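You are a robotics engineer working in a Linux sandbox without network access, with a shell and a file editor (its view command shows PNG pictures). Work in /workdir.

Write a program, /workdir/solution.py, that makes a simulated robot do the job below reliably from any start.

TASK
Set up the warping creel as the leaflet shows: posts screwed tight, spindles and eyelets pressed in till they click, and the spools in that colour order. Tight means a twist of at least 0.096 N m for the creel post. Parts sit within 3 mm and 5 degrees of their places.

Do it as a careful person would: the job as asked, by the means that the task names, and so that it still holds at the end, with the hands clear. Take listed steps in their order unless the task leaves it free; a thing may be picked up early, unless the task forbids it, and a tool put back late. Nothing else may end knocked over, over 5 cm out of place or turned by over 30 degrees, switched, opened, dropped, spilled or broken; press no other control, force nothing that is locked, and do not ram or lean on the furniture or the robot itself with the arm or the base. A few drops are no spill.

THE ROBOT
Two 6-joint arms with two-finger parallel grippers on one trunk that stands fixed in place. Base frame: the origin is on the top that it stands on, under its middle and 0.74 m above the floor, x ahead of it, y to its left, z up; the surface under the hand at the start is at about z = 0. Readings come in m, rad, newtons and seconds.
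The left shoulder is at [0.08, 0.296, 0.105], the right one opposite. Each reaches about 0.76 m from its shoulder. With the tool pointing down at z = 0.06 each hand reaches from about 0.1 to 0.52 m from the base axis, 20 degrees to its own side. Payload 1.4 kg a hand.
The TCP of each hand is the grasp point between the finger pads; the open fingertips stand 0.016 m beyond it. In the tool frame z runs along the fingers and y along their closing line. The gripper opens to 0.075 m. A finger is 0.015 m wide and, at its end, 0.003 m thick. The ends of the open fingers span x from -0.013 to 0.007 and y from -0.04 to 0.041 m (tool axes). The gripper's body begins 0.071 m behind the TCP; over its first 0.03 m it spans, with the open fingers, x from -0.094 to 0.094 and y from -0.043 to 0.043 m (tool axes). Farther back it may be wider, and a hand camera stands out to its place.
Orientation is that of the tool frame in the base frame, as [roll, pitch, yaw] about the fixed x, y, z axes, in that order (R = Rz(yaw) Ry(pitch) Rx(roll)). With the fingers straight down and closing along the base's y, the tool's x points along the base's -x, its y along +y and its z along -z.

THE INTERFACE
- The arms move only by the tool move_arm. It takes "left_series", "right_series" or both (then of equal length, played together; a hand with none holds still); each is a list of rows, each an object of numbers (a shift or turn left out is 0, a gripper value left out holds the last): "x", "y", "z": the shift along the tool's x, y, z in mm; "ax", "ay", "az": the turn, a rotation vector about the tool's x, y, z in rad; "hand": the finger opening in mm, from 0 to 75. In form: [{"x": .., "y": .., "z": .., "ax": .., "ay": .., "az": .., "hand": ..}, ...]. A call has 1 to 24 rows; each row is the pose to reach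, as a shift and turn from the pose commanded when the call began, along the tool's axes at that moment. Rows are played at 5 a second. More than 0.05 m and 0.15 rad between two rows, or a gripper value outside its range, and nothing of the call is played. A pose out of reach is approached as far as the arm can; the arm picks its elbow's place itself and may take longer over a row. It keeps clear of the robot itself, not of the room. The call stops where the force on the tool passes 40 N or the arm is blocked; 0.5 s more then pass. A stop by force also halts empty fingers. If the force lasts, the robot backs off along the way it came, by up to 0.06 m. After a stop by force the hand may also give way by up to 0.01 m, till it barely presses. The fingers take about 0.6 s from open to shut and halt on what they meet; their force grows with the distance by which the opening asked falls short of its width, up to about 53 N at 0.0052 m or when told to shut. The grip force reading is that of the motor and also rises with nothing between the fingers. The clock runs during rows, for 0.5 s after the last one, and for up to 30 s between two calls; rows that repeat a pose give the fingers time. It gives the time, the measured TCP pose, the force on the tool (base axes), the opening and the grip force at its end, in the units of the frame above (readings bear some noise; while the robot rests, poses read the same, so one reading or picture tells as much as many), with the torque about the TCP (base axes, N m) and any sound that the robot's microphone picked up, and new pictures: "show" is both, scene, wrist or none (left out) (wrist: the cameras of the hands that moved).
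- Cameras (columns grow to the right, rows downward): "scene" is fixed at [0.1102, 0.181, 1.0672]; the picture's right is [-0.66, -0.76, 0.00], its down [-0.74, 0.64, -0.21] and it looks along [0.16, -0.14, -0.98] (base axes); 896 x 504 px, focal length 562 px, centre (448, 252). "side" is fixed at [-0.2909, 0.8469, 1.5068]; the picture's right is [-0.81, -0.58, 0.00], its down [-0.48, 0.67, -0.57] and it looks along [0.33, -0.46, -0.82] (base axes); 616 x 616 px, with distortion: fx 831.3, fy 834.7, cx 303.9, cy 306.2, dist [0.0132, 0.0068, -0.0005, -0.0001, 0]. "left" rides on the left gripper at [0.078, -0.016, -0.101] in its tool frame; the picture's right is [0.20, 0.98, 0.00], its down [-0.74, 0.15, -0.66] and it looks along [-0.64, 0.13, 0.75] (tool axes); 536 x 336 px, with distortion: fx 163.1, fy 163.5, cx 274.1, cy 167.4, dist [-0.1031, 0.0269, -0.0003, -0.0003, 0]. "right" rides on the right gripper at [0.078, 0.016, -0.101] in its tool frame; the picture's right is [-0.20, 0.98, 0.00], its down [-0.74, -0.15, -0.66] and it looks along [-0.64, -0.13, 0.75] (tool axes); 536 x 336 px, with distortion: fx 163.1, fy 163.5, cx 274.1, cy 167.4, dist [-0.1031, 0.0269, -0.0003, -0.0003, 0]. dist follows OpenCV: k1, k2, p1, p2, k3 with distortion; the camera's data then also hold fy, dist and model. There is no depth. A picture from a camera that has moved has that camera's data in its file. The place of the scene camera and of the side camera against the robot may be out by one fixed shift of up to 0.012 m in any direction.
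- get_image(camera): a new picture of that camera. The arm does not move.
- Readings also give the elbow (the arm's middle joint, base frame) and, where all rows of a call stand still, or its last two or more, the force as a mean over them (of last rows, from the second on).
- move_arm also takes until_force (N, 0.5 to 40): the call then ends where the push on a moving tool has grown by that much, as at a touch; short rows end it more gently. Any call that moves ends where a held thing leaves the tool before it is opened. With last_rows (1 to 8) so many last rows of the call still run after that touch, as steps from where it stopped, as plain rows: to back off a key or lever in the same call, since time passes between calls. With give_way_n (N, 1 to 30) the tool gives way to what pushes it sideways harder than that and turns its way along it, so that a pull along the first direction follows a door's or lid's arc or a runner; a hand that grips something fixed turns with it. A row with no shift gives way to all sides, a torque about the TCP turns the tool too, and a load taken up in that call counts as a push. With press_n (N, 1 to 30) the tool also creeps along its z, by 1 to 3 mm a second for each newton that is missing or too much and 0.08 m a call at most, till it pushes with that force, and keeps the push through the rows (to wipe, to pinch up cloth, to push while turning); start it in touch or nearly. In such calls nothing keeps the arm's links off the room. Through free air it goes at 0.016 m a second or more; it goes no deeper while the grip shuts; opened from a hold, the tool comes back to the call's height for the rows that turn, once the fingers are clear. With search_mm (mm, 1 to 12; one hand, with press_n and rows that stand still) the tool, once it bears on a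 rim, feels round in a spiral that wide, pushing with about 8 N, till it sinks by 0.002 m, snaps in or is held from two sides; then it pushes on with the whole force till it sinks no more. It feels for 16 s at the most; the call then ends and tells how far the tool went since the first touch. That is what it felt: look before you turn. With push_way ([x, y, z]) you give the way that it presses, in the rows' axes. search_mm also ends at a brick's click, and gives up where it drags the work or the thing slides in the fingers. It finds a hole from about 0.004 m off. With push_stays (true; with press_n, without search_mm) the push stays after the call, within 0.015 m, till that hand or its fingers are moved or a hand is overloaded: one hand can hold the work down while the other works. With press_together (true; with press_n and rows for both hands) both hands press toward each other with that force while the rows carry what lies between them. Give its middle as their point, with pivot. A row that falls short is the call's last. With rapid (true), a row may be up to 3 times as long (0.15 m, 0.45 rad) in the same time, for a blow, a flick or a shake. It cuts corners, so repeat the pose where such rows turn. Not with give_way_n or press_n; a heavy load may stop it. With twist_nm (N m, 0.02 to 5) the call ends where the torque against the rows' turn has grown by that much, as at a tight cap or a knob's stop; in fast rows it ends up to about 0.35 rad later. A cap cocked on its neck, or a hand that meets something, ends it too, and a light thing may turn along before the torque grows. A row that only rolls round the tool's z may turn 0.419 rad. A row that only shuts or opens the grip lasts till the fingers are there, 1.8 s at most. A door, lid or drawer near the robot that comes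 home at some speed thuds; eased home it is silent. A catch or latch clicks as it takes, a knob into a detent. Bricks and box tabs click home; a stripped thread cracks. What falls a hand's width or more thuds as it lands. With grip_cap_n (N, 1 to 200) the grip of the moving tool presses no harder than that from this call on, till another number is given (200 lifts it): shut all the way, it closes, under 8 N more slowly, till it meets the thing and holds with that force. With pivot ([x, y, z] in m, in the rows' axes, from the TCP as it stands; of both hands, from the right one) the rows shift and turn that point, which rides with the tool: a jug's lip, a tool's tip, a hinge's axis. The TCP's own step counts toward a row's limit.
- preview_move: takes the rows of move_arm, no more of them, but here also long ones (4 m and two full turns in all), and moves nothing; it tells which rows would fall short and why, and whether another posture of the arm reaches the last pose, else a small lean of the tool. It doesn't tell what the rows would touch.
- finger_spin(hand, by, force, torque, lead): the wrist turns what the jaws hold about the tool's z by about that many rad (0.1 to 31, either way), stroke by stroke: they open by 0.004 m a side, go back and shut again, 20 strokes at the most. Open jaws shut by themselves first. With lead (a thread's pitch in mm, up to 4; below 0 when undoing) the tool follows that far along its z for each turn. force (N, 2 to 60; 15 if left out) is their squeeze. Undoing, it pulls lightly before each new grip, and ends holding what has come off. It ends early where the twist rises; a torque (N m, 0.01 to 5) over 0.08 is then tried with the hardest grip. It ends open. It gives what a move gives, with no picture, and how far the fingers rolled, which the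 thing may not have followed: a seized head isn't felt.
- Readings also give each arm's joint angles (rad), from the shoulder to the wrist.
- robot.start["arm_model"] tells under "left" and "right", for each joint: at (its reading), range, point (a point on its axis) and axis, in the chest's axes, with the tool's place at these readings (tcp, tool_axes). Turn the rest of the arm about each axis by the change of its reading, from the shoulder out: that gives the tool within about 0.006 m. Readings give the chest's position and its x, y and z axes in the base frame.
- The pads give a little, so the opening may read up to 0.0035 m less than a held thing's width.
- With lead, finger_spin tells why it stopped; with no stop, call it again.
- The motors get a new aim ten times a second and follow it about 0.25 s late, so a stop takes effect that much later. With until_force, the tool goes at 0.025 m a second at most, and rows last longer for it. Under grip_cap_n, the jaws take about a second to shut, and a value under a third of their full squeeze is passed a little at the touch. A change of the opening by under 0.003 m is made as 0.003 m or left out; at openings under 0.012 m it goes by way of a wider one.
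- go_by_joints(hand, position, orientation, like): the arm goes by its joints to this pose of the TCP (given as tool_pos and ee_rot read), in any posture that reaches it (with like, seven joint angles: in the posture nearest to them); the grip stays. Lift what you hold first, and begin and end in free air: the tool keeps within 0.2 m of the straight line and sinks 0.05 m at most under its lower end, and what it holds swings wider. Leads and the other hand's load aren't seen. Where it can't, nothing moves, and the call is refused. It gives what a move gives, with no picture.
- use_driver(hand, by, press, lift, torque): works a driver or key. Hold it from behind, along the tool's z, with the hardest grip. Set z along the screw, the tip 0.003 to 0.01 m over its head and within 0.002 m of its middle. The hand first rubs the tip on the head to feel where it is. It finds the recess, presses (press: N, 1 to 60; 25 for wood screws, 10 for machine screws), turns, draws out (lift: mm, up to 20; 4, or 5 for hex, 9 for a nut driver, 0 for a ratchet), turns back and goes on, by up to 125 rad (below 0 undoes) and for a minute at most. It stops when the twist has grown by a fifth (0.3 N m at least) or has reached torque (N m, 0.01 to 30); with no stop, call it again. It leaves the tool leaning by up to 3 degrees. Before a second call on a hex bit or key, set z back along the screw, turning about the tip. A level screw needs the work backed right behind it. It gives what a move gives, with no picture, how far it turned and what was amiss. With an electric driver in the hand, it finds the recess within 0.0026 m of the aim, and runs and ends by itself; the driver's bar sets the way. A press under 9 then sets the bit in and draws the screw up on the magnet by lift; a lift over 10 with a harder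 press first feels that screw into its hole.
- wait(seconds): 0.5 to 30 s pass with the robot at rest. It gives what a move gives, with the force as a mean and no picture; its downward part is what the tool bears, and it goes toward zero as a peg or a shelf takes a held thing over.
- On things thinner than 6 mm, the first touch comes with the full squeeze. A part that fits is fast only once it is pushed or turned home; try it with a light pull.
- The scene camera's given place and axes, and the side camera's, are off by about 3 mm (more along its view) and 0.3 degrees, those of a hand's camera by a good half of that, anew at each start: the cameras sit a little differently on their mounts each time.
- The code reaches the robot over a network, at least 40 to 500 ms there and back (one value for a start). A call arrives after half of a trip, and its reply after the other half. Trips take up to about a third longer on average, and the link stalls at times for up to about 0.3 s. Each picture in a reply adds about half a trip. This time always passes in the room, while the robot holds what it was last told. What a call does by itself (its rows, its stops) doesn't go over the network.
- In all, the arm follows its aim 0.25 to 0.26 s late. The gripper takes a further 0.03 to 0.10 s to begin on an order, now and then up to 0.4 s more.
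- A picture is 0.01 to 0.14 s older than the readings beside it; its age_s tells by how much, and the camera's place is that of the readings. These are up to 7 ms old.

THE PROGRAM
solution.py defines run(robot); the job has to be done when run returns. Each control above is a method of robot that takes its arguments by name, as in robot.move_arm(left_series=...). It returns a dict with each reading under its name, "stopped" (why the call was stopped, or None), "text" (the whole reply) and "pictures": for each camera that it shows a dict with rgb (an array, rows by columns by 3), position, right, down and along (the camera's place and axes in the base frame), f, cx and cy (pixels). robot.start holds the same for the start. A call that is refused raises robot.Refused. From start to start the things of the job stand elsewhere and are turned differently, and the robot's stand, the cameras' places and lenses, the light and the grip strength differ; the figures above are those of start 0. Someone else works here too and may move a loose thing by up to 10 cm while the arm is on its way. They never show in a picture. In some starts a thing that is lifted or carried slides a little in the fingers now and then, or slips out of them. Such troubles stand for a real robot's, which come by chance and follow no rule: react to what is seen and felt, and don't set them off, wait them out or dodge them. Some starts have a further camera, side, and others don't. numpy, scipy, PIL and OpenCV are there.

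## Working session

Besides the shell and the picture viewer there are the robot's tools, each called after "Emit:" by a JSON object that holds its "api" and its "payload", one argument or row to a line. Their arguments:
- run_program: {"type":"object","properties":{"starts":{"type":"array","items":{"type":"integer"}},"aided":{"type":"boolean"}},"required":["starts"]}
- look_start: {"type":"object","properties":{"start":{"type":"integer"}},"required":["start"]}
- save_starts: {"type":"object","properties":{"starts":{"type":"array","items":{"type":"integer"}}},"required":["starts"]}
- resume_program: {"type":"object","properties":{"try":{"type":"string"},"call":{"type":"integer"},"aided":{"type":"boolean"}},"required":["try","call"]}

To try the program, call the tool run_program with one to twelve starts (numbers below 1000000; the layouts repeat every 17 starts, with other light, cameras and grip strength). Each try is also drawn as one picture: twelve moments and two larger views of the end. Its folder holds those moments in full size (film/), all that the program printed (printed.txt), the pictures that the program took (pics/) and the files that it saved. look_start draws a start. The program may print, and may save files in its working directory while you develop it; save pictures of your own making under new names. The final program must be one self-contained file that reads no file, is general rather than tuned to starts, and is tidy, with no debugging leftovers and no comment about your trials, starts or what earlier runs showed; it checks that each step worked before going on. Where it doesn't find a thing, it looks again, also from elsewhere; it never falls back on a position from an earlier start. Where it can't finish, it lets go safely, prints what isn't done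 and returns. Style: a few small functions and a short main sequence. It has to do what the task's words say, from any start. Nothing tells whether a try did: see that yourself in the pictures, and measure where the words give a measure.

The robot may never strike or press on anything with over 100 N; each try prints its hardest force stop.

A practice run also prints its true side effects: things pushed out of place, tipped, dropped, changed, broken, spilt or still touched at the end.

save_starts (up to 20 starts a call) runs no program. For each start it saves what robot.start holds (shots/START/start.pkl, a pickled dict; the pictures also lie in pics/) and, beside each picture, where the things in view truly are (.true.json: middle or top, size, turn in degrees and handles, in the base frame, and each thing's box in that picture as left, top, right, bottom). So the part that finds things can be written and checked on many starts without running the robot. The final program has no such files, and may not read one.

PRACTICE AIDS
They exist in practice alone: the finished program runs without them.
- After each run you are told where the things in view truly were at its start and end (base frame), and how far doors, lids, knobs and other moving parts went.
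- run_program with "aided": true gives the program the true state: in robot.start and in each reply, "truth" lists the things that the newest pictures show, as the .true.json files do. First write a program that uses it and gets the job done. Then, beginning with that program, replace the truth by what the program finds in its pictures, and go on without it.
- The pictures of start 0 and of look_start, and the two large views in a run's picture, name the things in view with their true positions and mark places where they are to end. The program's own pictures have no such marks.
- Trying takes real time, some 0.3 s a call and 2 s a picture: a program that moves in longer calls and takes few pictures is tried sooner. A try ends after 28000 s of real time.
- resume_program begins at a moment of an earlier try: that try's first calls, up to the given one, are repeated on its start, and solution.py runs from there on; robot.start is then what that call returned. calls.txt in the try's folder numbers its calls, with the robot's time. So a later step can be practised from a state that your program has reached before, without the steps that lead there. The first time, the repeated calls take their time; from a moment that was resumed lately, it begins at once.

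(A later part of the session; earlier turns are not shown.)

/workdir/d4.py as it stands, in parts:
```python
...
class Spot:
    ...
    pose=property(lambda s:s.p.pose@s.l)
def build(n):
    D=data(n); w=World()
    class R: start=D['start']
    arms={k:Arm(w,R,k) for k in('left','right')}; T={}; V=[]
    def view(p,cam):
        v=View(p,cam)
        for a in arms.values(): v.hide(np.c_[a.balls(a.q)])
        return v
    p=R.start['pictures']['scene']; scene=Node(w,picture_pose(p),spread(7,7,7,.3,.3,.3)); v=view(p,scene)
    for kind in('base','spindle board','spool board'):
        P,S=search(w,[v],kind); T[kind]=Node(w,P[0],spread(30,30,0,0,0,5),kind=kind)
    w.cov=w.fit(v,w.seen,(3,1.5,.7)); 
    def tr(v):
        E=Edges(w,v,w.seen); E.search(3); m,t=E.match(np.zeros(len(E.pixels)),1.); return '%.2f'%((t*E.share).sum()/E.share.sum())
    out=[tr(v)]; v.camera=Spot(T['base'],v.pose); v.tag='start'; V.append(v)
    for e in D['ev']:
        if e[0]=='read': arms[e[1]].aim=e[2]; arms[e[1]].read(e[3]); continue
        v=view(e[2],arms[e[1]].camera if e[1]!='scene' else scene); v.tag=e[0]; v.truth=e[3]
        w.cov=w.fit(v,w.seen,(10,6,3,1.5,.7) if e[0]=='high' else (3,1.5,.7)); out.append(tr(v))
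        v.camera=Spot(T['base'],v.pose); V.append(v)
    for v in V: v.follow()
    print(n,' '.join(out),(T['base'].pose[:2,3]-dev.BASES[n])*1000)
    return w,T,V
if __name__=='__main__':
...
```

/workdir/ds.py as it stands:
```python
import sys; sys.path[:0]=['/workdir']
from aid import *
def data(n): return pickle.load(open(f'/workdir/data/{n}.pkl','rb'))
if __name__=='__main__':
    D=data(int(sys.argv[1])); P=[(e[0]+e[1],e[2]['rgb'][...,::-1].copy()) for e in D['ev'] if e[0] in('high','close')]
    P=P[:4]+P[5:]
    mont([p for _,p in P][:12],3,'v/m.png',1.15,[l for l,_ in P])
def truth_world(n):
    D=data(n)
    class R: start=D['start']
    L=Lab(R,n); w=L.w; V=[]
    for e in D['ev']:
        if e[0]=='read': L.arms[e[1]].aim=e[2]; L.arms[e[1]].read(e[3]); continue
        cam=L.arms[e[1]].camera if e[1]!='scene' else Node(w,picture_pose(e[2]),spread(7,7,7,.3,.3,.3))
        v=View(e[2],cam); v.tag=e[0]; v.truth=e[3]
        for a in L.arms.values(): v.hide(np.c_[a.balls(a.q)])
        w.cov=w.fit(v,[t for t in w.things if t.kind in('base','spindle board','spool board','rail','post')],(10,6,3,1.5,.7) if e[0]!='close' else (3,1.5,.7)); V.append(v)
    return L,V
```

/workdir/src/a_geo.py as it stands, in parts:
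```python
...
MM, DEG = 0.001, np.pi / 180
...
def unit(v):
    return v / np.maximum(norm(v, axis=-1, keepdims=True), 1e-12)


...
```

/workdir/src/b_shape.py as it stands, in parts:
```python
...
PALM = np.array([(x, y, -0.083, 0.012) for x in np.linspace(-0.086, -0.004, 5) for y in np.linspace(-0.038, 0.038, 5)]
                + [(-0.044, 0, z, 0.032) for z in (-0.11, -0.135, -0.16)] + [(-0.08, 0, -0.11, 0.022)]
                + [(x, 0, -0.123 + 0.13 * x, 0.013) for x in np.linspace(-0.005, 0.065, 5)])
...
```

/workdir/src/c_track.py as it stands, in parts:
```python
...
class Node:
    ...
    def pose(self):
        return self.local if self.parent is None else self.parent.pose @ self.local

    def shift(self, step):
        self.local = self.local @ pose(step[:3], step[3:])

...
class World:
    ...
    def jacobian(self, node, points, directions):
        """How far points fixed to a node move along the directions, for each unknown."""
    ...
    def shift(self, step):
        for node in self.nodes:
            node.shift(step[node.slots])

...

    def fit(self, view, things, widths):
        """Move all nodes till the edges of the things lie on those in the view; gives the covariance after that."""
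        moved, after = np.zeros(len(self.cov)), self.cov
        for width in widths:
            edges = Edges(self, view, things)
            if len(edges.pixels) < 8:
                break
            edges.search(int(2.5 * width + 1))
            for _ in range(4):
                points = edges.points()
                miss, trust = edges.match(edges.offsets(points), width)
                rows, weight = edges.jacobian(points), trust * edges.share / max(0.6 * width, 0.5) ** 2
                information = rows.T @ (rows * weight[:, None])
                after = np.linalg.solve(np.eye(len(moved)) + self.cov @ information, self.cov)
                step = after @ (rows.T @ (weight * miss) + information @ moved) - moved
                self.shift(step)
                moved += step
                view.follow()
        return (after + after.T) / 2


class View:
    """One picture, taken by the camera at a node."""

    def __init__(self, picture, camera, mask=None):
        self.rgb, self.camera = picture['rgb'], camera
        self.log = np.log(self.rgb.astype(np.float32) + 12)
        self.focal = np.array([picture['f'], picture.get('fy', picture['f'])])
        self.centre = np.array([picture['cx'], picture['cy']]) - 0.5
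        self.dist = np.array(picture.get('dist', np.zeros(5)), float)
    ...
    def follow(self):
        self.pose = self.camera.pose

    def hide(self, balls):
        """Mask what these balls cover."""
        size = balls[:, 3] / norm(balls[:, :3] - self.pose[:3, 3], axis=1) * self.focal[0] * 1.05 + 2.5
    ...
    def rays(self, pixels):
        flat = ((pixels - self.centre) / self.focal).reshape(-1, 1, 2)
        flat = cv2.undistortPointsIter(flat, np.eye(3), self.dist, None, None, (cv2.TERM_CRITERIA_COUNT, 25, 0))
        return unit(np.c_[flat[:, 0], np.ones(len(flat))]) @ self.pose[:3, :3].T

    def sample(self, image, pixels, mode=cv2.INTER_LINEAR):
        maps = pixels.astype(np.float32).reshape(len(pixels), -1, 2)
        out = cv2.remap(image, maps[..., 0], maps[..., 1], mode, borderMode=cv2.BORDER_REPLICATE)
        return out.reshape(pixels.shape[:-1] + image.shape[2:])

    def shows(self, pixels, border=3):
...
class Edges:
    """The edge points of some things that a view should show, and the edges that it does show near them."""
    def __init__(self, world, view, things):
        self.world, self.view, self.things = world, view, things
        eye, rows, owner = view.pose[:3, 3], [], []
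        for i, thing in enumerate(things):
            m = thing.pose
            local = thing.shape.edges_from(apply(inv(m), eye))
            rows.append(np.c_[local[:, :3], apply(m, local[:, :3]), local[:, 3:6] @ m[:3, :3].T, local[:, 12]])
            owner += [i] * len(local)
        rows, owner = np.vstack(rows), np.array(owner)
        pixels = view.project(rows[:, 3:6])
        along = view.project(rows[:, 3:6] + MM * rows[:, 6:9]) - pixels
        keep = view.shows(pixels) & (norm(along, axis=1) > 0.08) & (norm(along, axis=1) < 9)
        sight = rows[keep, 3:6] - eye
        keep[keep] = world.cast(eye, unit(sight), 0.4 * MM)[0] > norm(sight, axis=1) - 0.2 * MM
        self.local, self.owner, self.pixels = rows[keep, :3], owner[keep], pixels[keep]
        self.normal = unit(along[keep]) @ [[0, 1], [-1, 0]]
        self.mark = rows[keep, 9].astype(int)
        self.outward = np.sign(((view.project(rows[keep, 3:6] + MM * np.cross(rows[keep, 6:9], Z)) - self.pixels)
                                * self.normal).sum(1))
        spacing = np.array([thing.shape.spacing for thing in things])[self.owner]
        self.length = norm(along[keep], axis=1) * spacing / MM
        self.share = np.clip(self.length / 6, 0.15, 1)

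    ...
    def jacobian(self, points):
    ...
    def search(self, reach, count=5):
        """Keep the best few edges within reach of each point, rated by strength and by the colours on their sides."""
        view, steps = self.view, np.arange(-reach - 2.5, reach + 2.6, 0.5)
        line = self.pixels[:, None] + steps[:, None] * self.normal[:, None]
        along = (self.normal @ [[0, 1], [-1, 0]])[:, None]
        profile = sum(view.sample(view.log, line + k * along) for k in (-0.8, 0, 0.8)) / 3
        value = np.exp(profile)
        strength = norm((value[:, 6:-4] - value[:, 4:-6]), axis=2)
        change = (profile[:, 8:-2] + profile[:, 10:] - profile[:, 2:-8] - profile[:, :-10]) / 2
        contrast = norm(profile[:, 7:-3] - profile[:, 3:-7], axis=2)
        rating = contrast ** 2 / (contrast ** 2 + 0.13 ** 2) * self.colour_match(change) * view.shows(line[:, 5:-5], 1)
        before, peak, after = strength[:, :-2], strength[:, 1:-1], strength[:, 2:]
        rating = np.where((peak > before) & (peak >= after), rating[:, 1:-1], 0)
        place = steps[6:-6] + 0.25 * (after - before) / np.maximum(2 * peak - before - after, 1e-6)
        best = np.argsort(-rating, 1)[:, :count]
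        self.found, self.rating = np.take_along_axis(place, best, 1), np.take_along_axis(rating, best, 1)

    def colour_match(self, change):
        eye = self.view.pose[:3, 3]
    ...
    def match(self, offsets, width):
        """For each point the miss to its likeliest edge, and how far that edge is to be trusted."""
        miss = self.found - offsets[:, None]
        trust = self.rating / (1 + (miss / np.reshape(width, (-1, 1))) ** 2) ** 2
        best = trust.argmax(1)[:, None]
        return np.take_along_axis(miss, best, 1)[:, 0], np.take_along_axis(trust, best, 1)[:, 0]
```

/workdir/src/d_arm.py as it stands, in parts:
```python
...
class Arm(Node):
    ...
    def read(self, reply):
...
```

View /workdir/v/m.png

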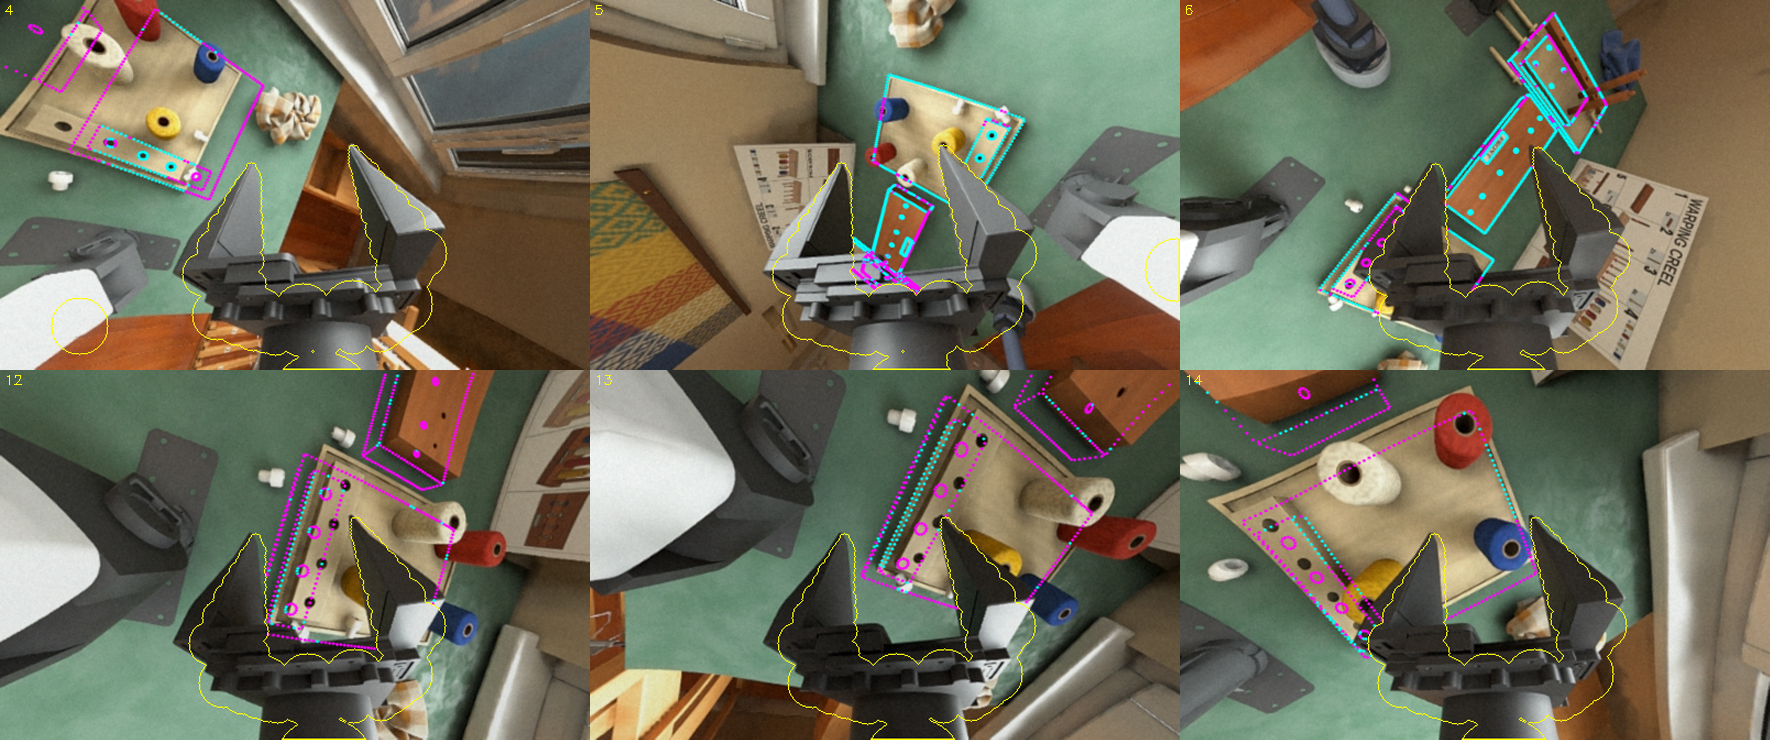

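```bash
cd /workdir && python3 - <<'E'
s=open('src/b_shape.py').read()
s=s.replace("""                + [(-0.044, 0, z, 0.032)""","""                + [(x, y, -0.072, 0.011) for x in (-0.008, -0.04, -0.07) for y in np.linspace(-0.03, 0.03, 4)]
                + [(-0.044, 0, z, 0.032)""")
open('src/b_shape.py','w').write(s)
s=open('src/c_track.py').read()
a=s.index('    def fit(self, view'); b=s.index('class View')
s=s[:a]+'''    def state(self):
        return self.cov.copy(), [(node, dict(vars(node))) for node in self.nodes]

    def restore(self, state):
        self.cov = state[0].copy()
        for node, values in state[1]:
            vars(node).update(values)

    def descend(self, view, things, moved, widths):
        """From a first step on, move all nodes till the edges of the things lie on those in the view."""
        after = self.cov
        self.shift(moved)
        for width in widths:
            edges = Edges(self, view.follow(), things).search(int(2.5 * width + 1))
            for _ in range(4):
                points = edges.points()
                miss, trust = edges.match(edges.offsets(points), width)
                rows, weight = edges.jacobian(points), trust * edges.share / max(0.6 * width, 0.5) ** 2
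                information = rows.T @ (rows * weight[:, None])
                after = np.linalg.solve(np.eye(len(moved)) + self.cov @ information, self.cov)
                step = after @ (rows.T @ (weight * miss) + information @ moved) - moved
                self.shift(step)
                view.follow()
                moved = moved + step
        self.cov = (after + after.T) / 2
        return Edges(self, view, things).tally()

    def first_steps(self, view, things):
        """A few steps, drawn from the present doubt, that bring most edges near those in the view."""
        edges, (values, vectors) = Edges(self, view, things), np.linalg.eigh(self.cov)
        draws = np.random.default_rng(0).normal(size=(2500, len(values))) @ (1.4 * vectors * np.sqrt(np.maximum(values, 0))).T
        offsets = draws @ edges.jacobian(edges.points()).T
        doubt = np.sqrt(np.square(offsets).mean()) if offsets.size else 0
        if doubt < 2.5:
            return []
        edges.search(int(min(3 * doubt, 45)), 8)
        merit = np.array([edges.match(row, 0.3 * doubt)[1] @ edges.share for row in offsets])
        steps = []
        for _ in range(4):
            steps.append(draws[merit.argmax()])
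            merit[np.square(offsets - offsets[merit.argmax()]).mean(1) < (0.4 * doubt) ** 2] = 0
        return steps

    def fit(self, view, things):
        """Bring the model into line with a view, if it can be; gives for each thing its outline expected and shown."""
        before, steps, tries = self.state(), self.first_steps(view, things), []
        for step in [np.zeros(len(self.cov))] + steps:
            tries.append((self.descend(view, things, step, (6, 3, 1.5, 0.7) if steps else (3, 1.5, 0.7)), self.state()))
            self.restore(before)
        tally, after = max(tries, key=lambda one: one[0].sum(0) @ [-0.2, 1])
        view.fitted = tally.sum(0) @ [-0.3, 1] > 3
        self.restore(after if view.fitted else before)
        view.follow()
        return dict(zip(things, tally))


'''+s[b:]
s=s.replace('''        self.pose = self.camera.pose

    def hide''','''        self.pose = self.camera.pose
        return self

    def hide''')
s=s.replace('''        self.found, self.rating = np.take_along_axis(place, best, 1), np.take_along_axis(rating, best, 1)
''','''        self.found, self.rating = np.take_along_axis(place, best, 1), np.take_along_axis(rating, best, 1)
        return self
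''')
s+='''
    def tally(self):
        """For each thing the length of outline that the view should show, and how much of it it does show."""
        trust = self.search(3).match(np.zeros(len(self.pixels)), 1.0)[1]
        return np.stack([np.bincount(self.owner, self.share * part, len(self.things)) for part in (1, trust)], 1)
'''
s=s.replace('''        maps = pixels.astype(np.float32).reshape(len(pixels), -1, 2)
        out = cv2.remap(image, maps[..., 0], maps[..., 1], mode, borderMode=cv2.BORDER_REPLICATE)
        return out.reshape(pixels.shape[:-1] + image.shape[2:])
''','''        out = np.zeros(pixels.shape[:-1] + image.shape[2:], image.dtype)
        if out.size:
            maps = pixels.astype(np.float32).reshape(len(pixels), -1, 2)
            out.flat = cv2.remap(image, maps[..., 0], maps[..., 1], mode, borderMode=cv2.BORDER_REPLICATE)
        return out
''')
s=s.replace('''        flat = ((pixels - self.centre) / self.focal).reshape(-1, 1, 2)
        flat = cv2.undistortPointsIter(flat, np.eye(3), self.dist, None, None, (cv2.TERM_CRITERIA_COUNT, 25, 0))
        return unit(np.c_[flat[:, 0], np.ones(len(flat))]) @ self.pose[:3, :3].T
''','''        flat = ((pixels - self.centre) / self.focal).reshape(-1, 2)
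        if flat.size:
            flat = cv2.undistortPointsIter(flat[:, None], np.eye(3), self.dist, None, None, (cv2.TERM_CRITERIA_COUNT, 25, 0))[:, 0]
        return unit(np.c_[flat, np.ones(len(flat))]) @ self.pose[:3, :3].T
''')
s=s.replace("np.vstack(rows), np.array(owner)","np.vstack(rows), np.array(owner, int)")
open('src/c_track.py','w').write(s)
s=open('d4.py').read()
s=s.replace("w.cov=w.fit(v,w.seen,(3,1.5,.7)); ","w.fit(v,w.seen)").replace("w.cov=w.fit(v,w.seen,(10,6,3,1.5,.7) if e[0]=='high' else (3,1.5,.7)); out.append(tr(v))","w.fit(v,w.seen); out.append(tr(v)+('' if v.fitted else '!'))")
s=s.replace("return '%.2f'%((t*E.share).sum()/E.share.sum())","return '%.2f'%((t*E.share).sum()/(E.share.sum()+1e-9))")
s=s.replace("    return w,T,V","    ERR.append([a.error for a in arms.values()])\n    return w,T,V").replace("def build","ERR=[]\ndef build")
s+="""    E=np.array(ERR)/np.r_[U,[DEG]*18]
    for k in(0,1): print(E[:,k].mean(0)); print(E[:,k].std(0))
"""
open('d4.py','w').write(s)
s=open('ds.py').read()
s=s.replace("w.cov=w.fit(v,[t for t in w.things if t.kind in('base','spindle board','spool board','rail','post')],(10,6,3,1.5,.7) if e[0]!='close' else (3,1.5,.7))","w.fit(v,[t for t in w.things if t.kind in('base','spindle board','spool board','rail','post')])")
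open('ds.py','w').write(s)
E
export OMP_NUM_THREADS=1; time python3 d4.py 0 1 2 4 5 6 7 8 9 10 11 12 14 15 16
```

```text
0 0.54 0.45 0.55 0.59 0.79 0.60 0.65 0.53 0.65 0.57 0.65 0.55 0.55 0.56 0.60 [ 7.71 -1.88]
1 0.62 0.74 0.74 0.76 0.74 0.52 0.68 0.58 0.70 0.71 0.76 0.74 0.56 0.60 0.68 [0.52 1.8 ]
2 0.59 0.51 0.66 0.66 0.64 0.51 0.66 0.57 0.66 0.71 0.77 0.67 0.61 0.55 0.55 [3.06 2.67]
4 0.63 0.59 0.70 0.69 0.69 0.45 0.60 0.63 0.61 0.71 0.59 0.47 0.54 0.63 0.61 [5.94 0.93]
5 0.65 0.64 0.73 0.75 0.81 0.64 0.62 0.65 0.69 0.72 0.73 0.66 0.64 0.68 0.65 [1.7  1.11]
6 0.55 0.76 0.65 0.70 0.01! 0.34 0.39 0.51 0.67 0.66 0.77 0.63 0.60 0.53 0.56 [ 6.14 -0.79]
7 0.66 0.62 0.63 0.68 0.75 0.42 0.67 0.65 0.66 0.67 0.79 0.71 0.60 0.64 0.66 [7.47 1.85]
8 0.64 0.47 0.60 0.67 0.62 0.47 0.53 0.62 0.60 0.50 0.61 0.54 0.44 0.47 0.60 [6.2  0.45]
9 0.60 0.58 0.62 0.72 0.76 0.59 0.67 [ 7.99 -1.64]
10 0.60 0.74 0.68 0.58 0.73 0.60 0.59 0.62 0.65 0.68 0.63 0.73 0.64 0.73 0.59 [ 1.   -1.48]
11 0.62 0.45 0.66 0.65 0.72 0.49 0.66 0.61 0.65 0.68 0.60 0.53 0.58 0.58 0.67 [6.79 1.43]
12 0.57 0.78 0.65 0.70 0.71 0.61 0.68 0.57 0.69 0.69 0.74 0.64 0.61 0.64 0.63 [-1.14  0.07]
14 0.57 0.77 0.72 0.66 0.76 0.60 0.64 [ 4.69 -0.12]
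15 0.58 0.67 0.68 0.72 0.00! 0.56 0.61 0.59 0.67 0.67 0.76 0.68 0.63 0.67 0.50 [6.27 0.82]
16 0.58 0.65 0.72 0.75 0.63 0.49 0.74 0.58 0.64 0.67 0.77 0.61 0.61 0.59 0.64 [2.59 0.21]
[ 5.47  0.89 -0.17  0.02 -0.78  0.03  0.08  0.3  -0.17 -0.07  0.22 -0.38  0.    0.05  0.06  0.72  1.36  0.96  0.17  0.03  0.01  0.    0.03 -0.  ]
[8.19 1.54 1.7  0.11 0.32 0.08 0.18 0.24 0.23 2.41 1.07 1.57 0.   0.02 0.01 0.12 0.15 0.04 0.02 0.01 0.01 0.03 0.03 0.01]
[ 4.13 -0.32 -1.13 -0.15 -0.31  0.07  0.19 -0.24 -0.23 -0.45  0.1  -0.24  0.    0.05  0.05  0.71  1.24  0.98  0.18  0.05 -0.    0.01  0.01  0.  ]
[6.75 2.24 1.73 0.26 0.32 0.15 0.39 0.32 0.29 1.82 1.43 1.99 0.   0.01 0.01 0.16 0.15 0.05 0.03 0.   0.01 0.04 0.02 0.03]
real	1m49.027s
user	1m47.670s
sys	0m1.056s
```

```bash
cd /workdir && ls && ls src && wc -l src/*.py
```

```text
__pycache__
aid.py
arm0.py
cam.py
d1.py
d2.py
d3.py
d4.py
d5.py
data
dev.py
dims.py
ds.py
gv.py
kin.py
last.sh
mont.py
ov.py
pics
runs
shots
solution.py
src
start0
study.py
study2.py
study3.py
study4.py
study5.py
t1.py
t2.py
tr.py
v
vis.py
__pycache__
a_geo.py
b_shape.py
c2_find.py
c_track.py
d_arm.py
e_plan.py
f_grasp.py
g_skill.py
   96 src/a_geo.py
  202 src/b_shape.py
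  149 src/c2_find.py
  300 src/c_track.py
  142 src/d_arm.py
  132 src/e_plan.py
   72 src/f_grasp.py
  100 src/g_skill.py
 1193 total
```

```bash
cd /workdir && cat src/a_geo.py src/b_shape.py
```

```text
from collections import namedtuple
from functools import cached_property

import cv2
import numpy as np
from scipy.sparse.csgraph import dijkstra
from scipy.spatial.transform import Rotation

# ---------------------------------------------------------------- geometry and kinematics

X, Y, Z = np.eye(3)
MM, DEG = 0.001, np.pi / 180
inv, norm = np.linalg.inv, np.linalg.norm


def unit(v):
    return v / np.maximum(norm(v, axis=-1, keepdims=True), 1e-12)


def pose(shift=(0, 0, 0), turn=(0, 0, 0)):
    """4x4 pose(s) from shift(s) and rotation vector(s)."""
    shift, turn = np.broadcast_arrays(np.asarray(shift, float), np.asarray(turn, float))
    out = np.zeros(shift.shape[:-1] + (4, 4))
    out[..., :3, :3] = Rotation.from_rotvec(turn.reshape(-1, 3).copy()).as_matrix().reshape(out[..., :3, :3].shape)
    out[..., :3, 3], out[..., 3, 3] = shift, 1
    return out


def frame(origin, x, z):
    """Pose with this z axis and its x axis as near to x as can be."""
    z = unit(np.asarray(z, float))
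    y = unit(np.cross(z, x))
    return np.vstack([np.column_stack([np.cross(y, z), y, z, origin]), [0, 0, 0, 1]])


def twist(m):
    """Shift and rotation vector of a pose."""
    return np.r_[m[:3, 3], Rotation.from_matrix(m[:3, :3]).as_rotvec()]


def apply(m, points):
    return np.asarray(points, float) @ np.swapaxes(m[..., :3, :3], -1, -2) + (m[..., None, :3, 3] if m.ndim > 2 else m[:3, 3])


def about_z(angles):
    return pose((0, 0, 0), Z * np.asarray(angles)[..., None])


def heading(angle):
    return np.stack([np.cos(angle), np.sin(angle), np.zeros_like(angle)], -1)


SHOULDER = {'left': np.array([0.06, 0.3, 0.105]), 'right': np.array([0.06, -0.3, 0.105])}
AXES = np.array([Z, Y, Y, Y, -Z, X])
LINKS = np.array([[0, 0, 0], [0.02, 0, 0], [0, 0, 0.264], [0.245, 0, 0.06], [0.074, 0, 0], [0, 0, 0]])
TOOL = frame([0.1663, 0, -0.044], -Z, X)
LOW = np.array([-2.5, -1.536, -1.536, -1.536, -1.536, -2.059])
HIGH = np.array([2.5, 2.059, 1.45, 1.536, 1.536, 2.059])


def link_frames(q, side):
    """Frames of the six links and of the tool at joint angles q (..., 6)."""
    q = np.asarray(q, float)
    m, out = pose(SHOULDER[side]), []
    for i in range(6):
        m = m @ pose(LINKS[i], q[..., i, None] * AXES[i])
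        out.append(m)
    return out + [m @ TOOL]


def forward(q, side):
    return link_frames(q, side)[-1]


def inverse(m, side):
    """Joint angles (elbow up) for tool pose(s) m; NaN where out of reach."""
    x, z = m[..., :3, 0], m[..., :3, 2]
    wrist = m[..., :3, 3] + TOOL[2, 3] * x - TOOL[0, 3] * z - SHOULDER[side]
    yaw = np.arctan2(wrist[..., 1], wrist[..., 0])
    c, s = np.cos(yaw), np.sin(yaw)
    pitch = np.arctan2(-z[..., 2], z[..., 0] * c + z[..., 1] * s)
    out = np.hypot(wrist[..., 0], wrist[..., 1]) - LINKS[1, 0] - LINKS[4, 0] * np.cos(pitch)
    up = wrist[..., 2] + LINKS[4, 0] * np.sin(pitch)
    a, b, d = norm(LINKS[2]), norm(LINKS[3]), np.hypot(out, up)
    with np.errstate(invalid='ignore'):
        shoulder = np.arctan2(out, up) - np.arccos((a * a + d * d - b * b) / (2 * a * d))
        elbow = np.arccos((d * d - a * a - b * b) / (2 * a * b)) - np.arctan2(LINKS[3, 0], LINKS[3, 2])
    top = np.stack([np.sin(pitch) * c, np.sin(pitch) * s, np.cos(pitch)], -1)
    return np.stack([yaw, shoulder, elbow, (pitch - shoulder - elbow + np.pi) % (2 * np.pi) - np.pi,
                     np.arcsin(np.clip(z[..., 0] * s - z[..., 1] * c, -1, 1)),
                     np.arctan2(-(np.cross(top, x) * z).sum(-1), -(top * x).sum(-1))], -1)


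def joint_room(q):
    """Angle left to the nearest joint limit; negative if beyond it or out of reach."""
    return np.nan_to_num(np.minimum(q - LOW, HIGH - q).min(-1), nan=-1)
from a_geo import *

# ---------------------------------------------------------------- shapes of the things

PALETTE = {'table': (70, 95, 75), 'cherry': (172, 98, 55), 'birch': (178, 152, 108), 'china': (215, 205, 195),
           'label': (205, 192, 165), 'hole': (40, 25, 15), 'blue': (35, 68, 140), 'white': (195, 180, 145),
           'red': (160, 35, 25), 'yellow': (205, 150, 20), 'unknown': (0, 0, 0)}
COLOUR = {name: i for i, name in enumerate(PALETTE)}
ROW = (0.099, 0.033, -0.033, -0.099)
POST_ROW = (0.142, -0.142)
BASE_TOP, POST_HEIGHT, RAIL_HEIGHT = 0.034, 0.152, 0.02


class Shape:
    """Solid boxes and rods (about the z axis), with the edges that show in a picture."""

    def __init__(self, colour, spacing=4 * MM):
        self.colour, self.spacing, self.seen = COLOUR[colour], spacing, colour != 'unknown'
        self.boxes, self.rods, self.edges = [], [], np.zeros((0, 13))

    def edge(self, points, tangent, face_a, face_b, mark=-1):
        rows = np.hstack(np.broadcast_arrays(points, tangent, face_a, face_b))
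        self.edges = np.vstack([self.edges, np.c_[rows, np.full(len(rows), mark)]])

    def line(self, a, b, face_a, face_b, mark=-1):
        n = max(2, int(norm(b - a) / self.spacing))
        self.edge(a + (b - a) * ((np.arange(n) + 0.5) / n)[:, None], unit(b - a), face_a, face_b, mark)

    def outline(self, lo, hi, z, mark=-1, side=0):
        corners = np.array([[lo[0], lo[1], z], [hi[0], lo[1], z], [hi[0], hi[1], z], [lo[0], hi[1], z]])
        for a, b in zip(corners, np.roll(corners, -1, 0)):
            outward = np.cross(unit(b - a), Z)
            self.line(a, b, outward if side else Z, side * Z if side else Z, mark)
        return corners

    def box(self, lo, hi, solid=True, seen=True):
        if solid:
            self.boxes.append(np.array([lo, hi], float))
        if seen:
            self.outline(lo, hi, hi[2], side=1)
            for corner in self.outline(lo, hi, lo[2], side=-1):
                sign = np.sign(corner - np.add(lo, hi) / 2)
                self.line(corner, corner + Z * (hi[2] - lo[2]), X * sign, Y * sign)
        return self

    def circle(self, centre, radius, side=0, mark=-1):
        n = int(np.clip(4 * np.pi * radius / self.spacing, 12, 28))
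        out = np.array([heading(a) for a in np.arange(n) * 2 * np.pi / n])
        self.edge(centre + radius * out, np.cross(Z, out), out if side else Z, side * Z if side else Z, mark)

    def rod(self, z0, z1, radius, bevel=0.0):
        self.rods.append(np.array([z0, z1, radius, bevel]))
        self.circle(z0 * Z, radius - bevel, side=-1)
        self.circle(z1 * Z, radius - bevel, side=1)
        return self

    def holes(self, places, z, radius):
        for x, y in places:
            self.circle(np.array([x, y, z - 0.3 * MM]), radius, mark=COLOUR['hole'])
        return self

    def flanks(self, eye):
        """Edge points where the rods turn away from an eye at this place."""
        rows = [self.edges[:0]]
        for z0, z1, radius, bevel in self.rods:
            n = max(2, int((z1 - z0) / self.spacing))
            heights = np.interp((np.arange(n) + 0.5) / n, [0, 1], [z0 + bevel, z1 - bevel])
            swing = np.arccos(min(1, radius / max(np.hypot(eye[0], eye[1]), 1e-9)))
            for sign in (1, -1):
                out = heading(np.arctan2(eye[1], eye[0]) + sign * swing)
                rows.append(np.c_[radius * out + heights[:, None] * Z,
                                  np.tile(np.r_[Z, unit(eye * [1, 1, 0]), out, -1], (n, 1))])
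        return np.vstack(rows)

    def edges_from(self, eye):
        """Edge points that face an eye at this place: point, tangent, two face normals and mark."""
        rows = np.vstack([self.edges, self.flanks(eye)])
        sight = unit(eye - rows[:, :3])
        return rows[np.maximum((sight * rows[:, 6:9]).sum(1), (sight * rows[:, 9:12]).sum(1)) > 0.12]

    @cached_property
    def sketch(self):
        """A few points of the outline as seen from along x; each tangent is as long as the piece that it stands for."""
        rows = np.vstack([self.edges, self.flanks(9 * X)])
        every = len(rows) // 70 + 1
        rows[:, 3:6] *= every * self.spacing * np.where(rows[:, 5:6] == 0, 0.7 if self.rods else 1, 1)
        return rows[::every]

    def distance(self, p):
        """Signed distance of points from the solid."""
        best = np.full(p.shape[:-1], 9.0)
        for lo, hi in self.boxes:
            d = np.maximum(lo - p, p - hi)
            best = np.minimum(best, norm(np.maximum(d, 0), axis=-1) + np.minimum(d.max(-1), 0))
        for z0, z1, radius, _ in self.rods:
            a, b = np.hypot(p[..., 0], p[..., 1]) - radius, np.maximum(z0 - p[..., 2], p[..., 2] - z1)
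            best = np.minimum(best, np.hypot(np.maximum(a, 0), np.maximum(b, 0)) + np.minimum(np.maximum(a, b), 0))
        return best

    def entry(self, eye, rays, skin=0.0):
        """How far rays from an eye run till they enter the solid less its skin; inf if they miss."""
        best = np.full(len(rays), np.inf)
        rays = np.where(np.abs(rays) < 1e-9, 1e-9, rays)
        for lo, hi in self.boxes:
            a, b = (lo + skin - eye) / rays, (hi - skin - eye) / rays
            near, far = np.minimum(a, b).max(1), np.maximum(a, b).min(1)
            best = np.where((near < far) & (near > 0), np.minimum(best, near), best)
        for z0, z1, radius, bevel in self.rods:
            flat = rays[:, 0] ** 2 + rays[:, 1] ** 2
            middle = -(rays[:, :2] @ eye[:2]) / flat
            square = middle ** 2 - (eye[:2] @ eye[:2] - (radius - skin - bevel * (skin > 0)) ** 2) / flat
            half = np.sqrt(np.maximum(square, 0))
            a, b = (z0 + skin - eye[2]) / rays[:, 2], (z1 - skin - eye[2]) / rays[:, 2]
            near, far = np.maximum(middle - half, np.minimum(a, b)), np.minimum(middle + half, np.maximum(a, b))
            best = np.where((near < far) & (near > 0), np.minimum(best, near), best)
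        return best

    def balls(self):
        """Balls (x, y, z, radius) that roughly fill the solid."""
        balls = [(*point, 0) for point in self.edges[::2, :3]]
        for z0, z1, radius, _ in self.rods:
            if z1 - z0 > 2 * radius:
                balls += [(0, 0, z, radius) for z in np.linspace(z0 + radius, z1 - radius, int((z1 - z0) / radius))]
        return np.array(balls)

    def bounds(self):
        return np.array([f(np.vstack(self.boxes + [[[-r, -r, a], [r, r, b]] for a, b, r, _ in self.rods]), 0)
                         for f in (np.min, np.max)])


def tray_shape(half_length, block, holes, hole_radius):
    shape, (a, b), rim, top = Shape('birch', 6 * MM), (half_length, 0.11), 0.005, 0.012
    shape.box((-a, -b, 0), (a, b, top), solid=False).box((-a, -b, 0), (a, b, 0.008), seen=False)
    for lo, hi in (((-a, -b), (rim - a, b)), ((a - rim, -b), (a, b)), ((-a, -b), (a, rim - b)), ((-a, b - rim), (a, b))):
        shape.box((*lo, 0), (*hi, top), seen=False)
    return shape.box(*block).holes(holes, block[1][2], hole_radius)


def base_shape():
    shape = Shape('cherry', 5 * MM).box((-0.06, -0.16, 0), (0.06, 0.16, BASE_TOP))
    shape.outline((-0.0548, -0.04), (-0.0366, 0.04), BASE_TOP + 0.0008, mark=COLOUR['label'])
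    return shape.holes([(0, y) for y in ROW], BASE_TOP, 0.004).holes([(0, y) for y in POST_ROW], BASE_TOP, 0.0034)


def leaflet_shape():
    shape = Shape('label', 12 * MM)
    shape.box((0, -0.21, 0), (0.002, 0.21, 0.297), seen=False)
    for left, right, low, high in ((0.21, -0.21, 0, 0.297), (0.1008, -0.1008, 0.138, 0.2666), (-0.1046, -0.196, 0.046, 0.08)):
        corners = np.array([(0, left, low), (0, right, low), (0, right, high), (0, left, high)])
        for a, b in zip(corners, np.roll(corners, -1, 0)):
            shape.line(a, b, -X, -X)
    return shape


POST_PLACES = ((0.045, 0), (0.045, -0.07))
SPINDLE_PLACES = tuple((x, y) for x in (-0.115, -0.045) for y in (0, -0.07))
EYELET_PLACES = tuple((-0.105, y) for y in (-0.069, -0.023, 0.023, 0.069))
SHAPES = {
    'base': base_shape(),
    'spindle board': tray_shape(0.165, ((-0.14, -0.092, 0.008), (0.07, 0.022, 0.028)), SPINDLE_PLACES, 0.0043),
    'spool board': tray_shape(0.14, ((-0.125, -0.09, 0.008), (-0.085, 0.09, 0.026)), EYELET_PLACES, 0.0065),
    'rail': Shape('cherry').box((-0.015, -0.156, 0), (0.015, 0.156, RAIL_HEIGHT))
                           .holes([(0, y) for y in ROW], RAIL_HEIGHT, 0.0059),
    'post': Shape('cherry').rod(-0.01, 0, 0.003).rod(0, POST_HEIGHT, 0.0099).rod(POST_HEIGHT, 0.162, 0.0045),
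    'spindle': Shape('birch', 3 * MM).rod(-0.016, 0, 0.004).rod(0, 0.005, 0.014).rod(0.005, 0.091, 0.006),
    'eyelet': Shape('china', 2 * MM).rod(-0.014, 0, 0.006).rod(0, 0.012, 0.0095),
    'leaflet': leaflet_shape(),
    'wall': Shape('unknown').box((0.15, -1, 0), (0.5, 1, 1), seen=False),
    'unseen': Shape('unknown').box((0.2, -1, 0), (1, 1, 0.2), seen=False).box((0.48, -1, 0), (1, 1, 0.3), seen=False)
                              .box((0.58, -1, 0), (1, 1, 1), seen=False),
    'mast': Shape('unknown').rod(0, 0.03, 0.06).rod(0, 1, 0.03),
    'foot': Shape('unknown').box((-0.04, -0.1, 0), (0.04, 0.1, 0.022), seen=False).rod(0, 0.15, 0.042),
    **{colour: Shape(colour).rod(0, 0.072, 0.023, 0.002).holes([(0, 0)], 0.072, 0.007)
       for colour in ('blue', 'white', 'red', 'yellow')},
}


def finger_balls():
    """Balls (x, y, z, radius) that fill one finger, y counted from its pad."""
    balls, z = [], 0.0135
    while z > -0.066:
        radius = np.interp(z, [-0.06, 0.015], [0.0115, 0.0017])
        lo = np.interp(z, [-0.066, -0.05, -0.035, 0.015], [-0.096, -0.07, -0.052, -0.009]) + radius
        hi = 0.006 - radius
        balls += [(x, radius + 0.055 * (0.015 - z), z, radius) for x in np.linspace(lo, hi, 2 + int((hi - lo) / (1.6 * radius + MM)))]
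        z -= 1.3 * radius + MM
    return np.array(balls)


FINGER = finger_balls()
PALM = np.array([(x, y, -0.083, 0.012) for x in np.linspace(-0.086, -0.004, 5) for y in np.linspace(-0.038, 0.038, 5)]
                + [(x, y, -0.072, 0.011) for x in (-0.008, -0.04, -0.07) for y in np.linspace(-0.03, 0.03, 4)]
                + [(-0.044, 0, z, 0.032) for z in (-0.11, -0.135, -0.16)] + [(-0.08, 0, -0.11, 0.022)]
                + [(x, 0, -0.123 + 0.13 * x, 0.013) for x in np.linspace(-0.005, 0.065, 5)])
LINK_BALLS = {1: np.array([(0, 0, z, 0.045) for z in np.linspace(0.08, 0.264, 4)]),
              2: np.array([(0.245 * t, 0, 0.06, 0.04) for t in np.linspace(0, 1, 6)]),
              3: np.array([(0.035, 0, 0.03, 0.045), (0.074, 0, 0.06, 0.04), (0.074, 0, 0, 0.036)])}


def hand_balls(side, opening):
    finger = FINGER + [0, opening / 2, 0, 0]
    return np.vstack([finger, finger * [1, -1, 1, 1], PALM, [0.086, -0.017 if side == 'left' else 0.017, -0.11, 0.018]])
```

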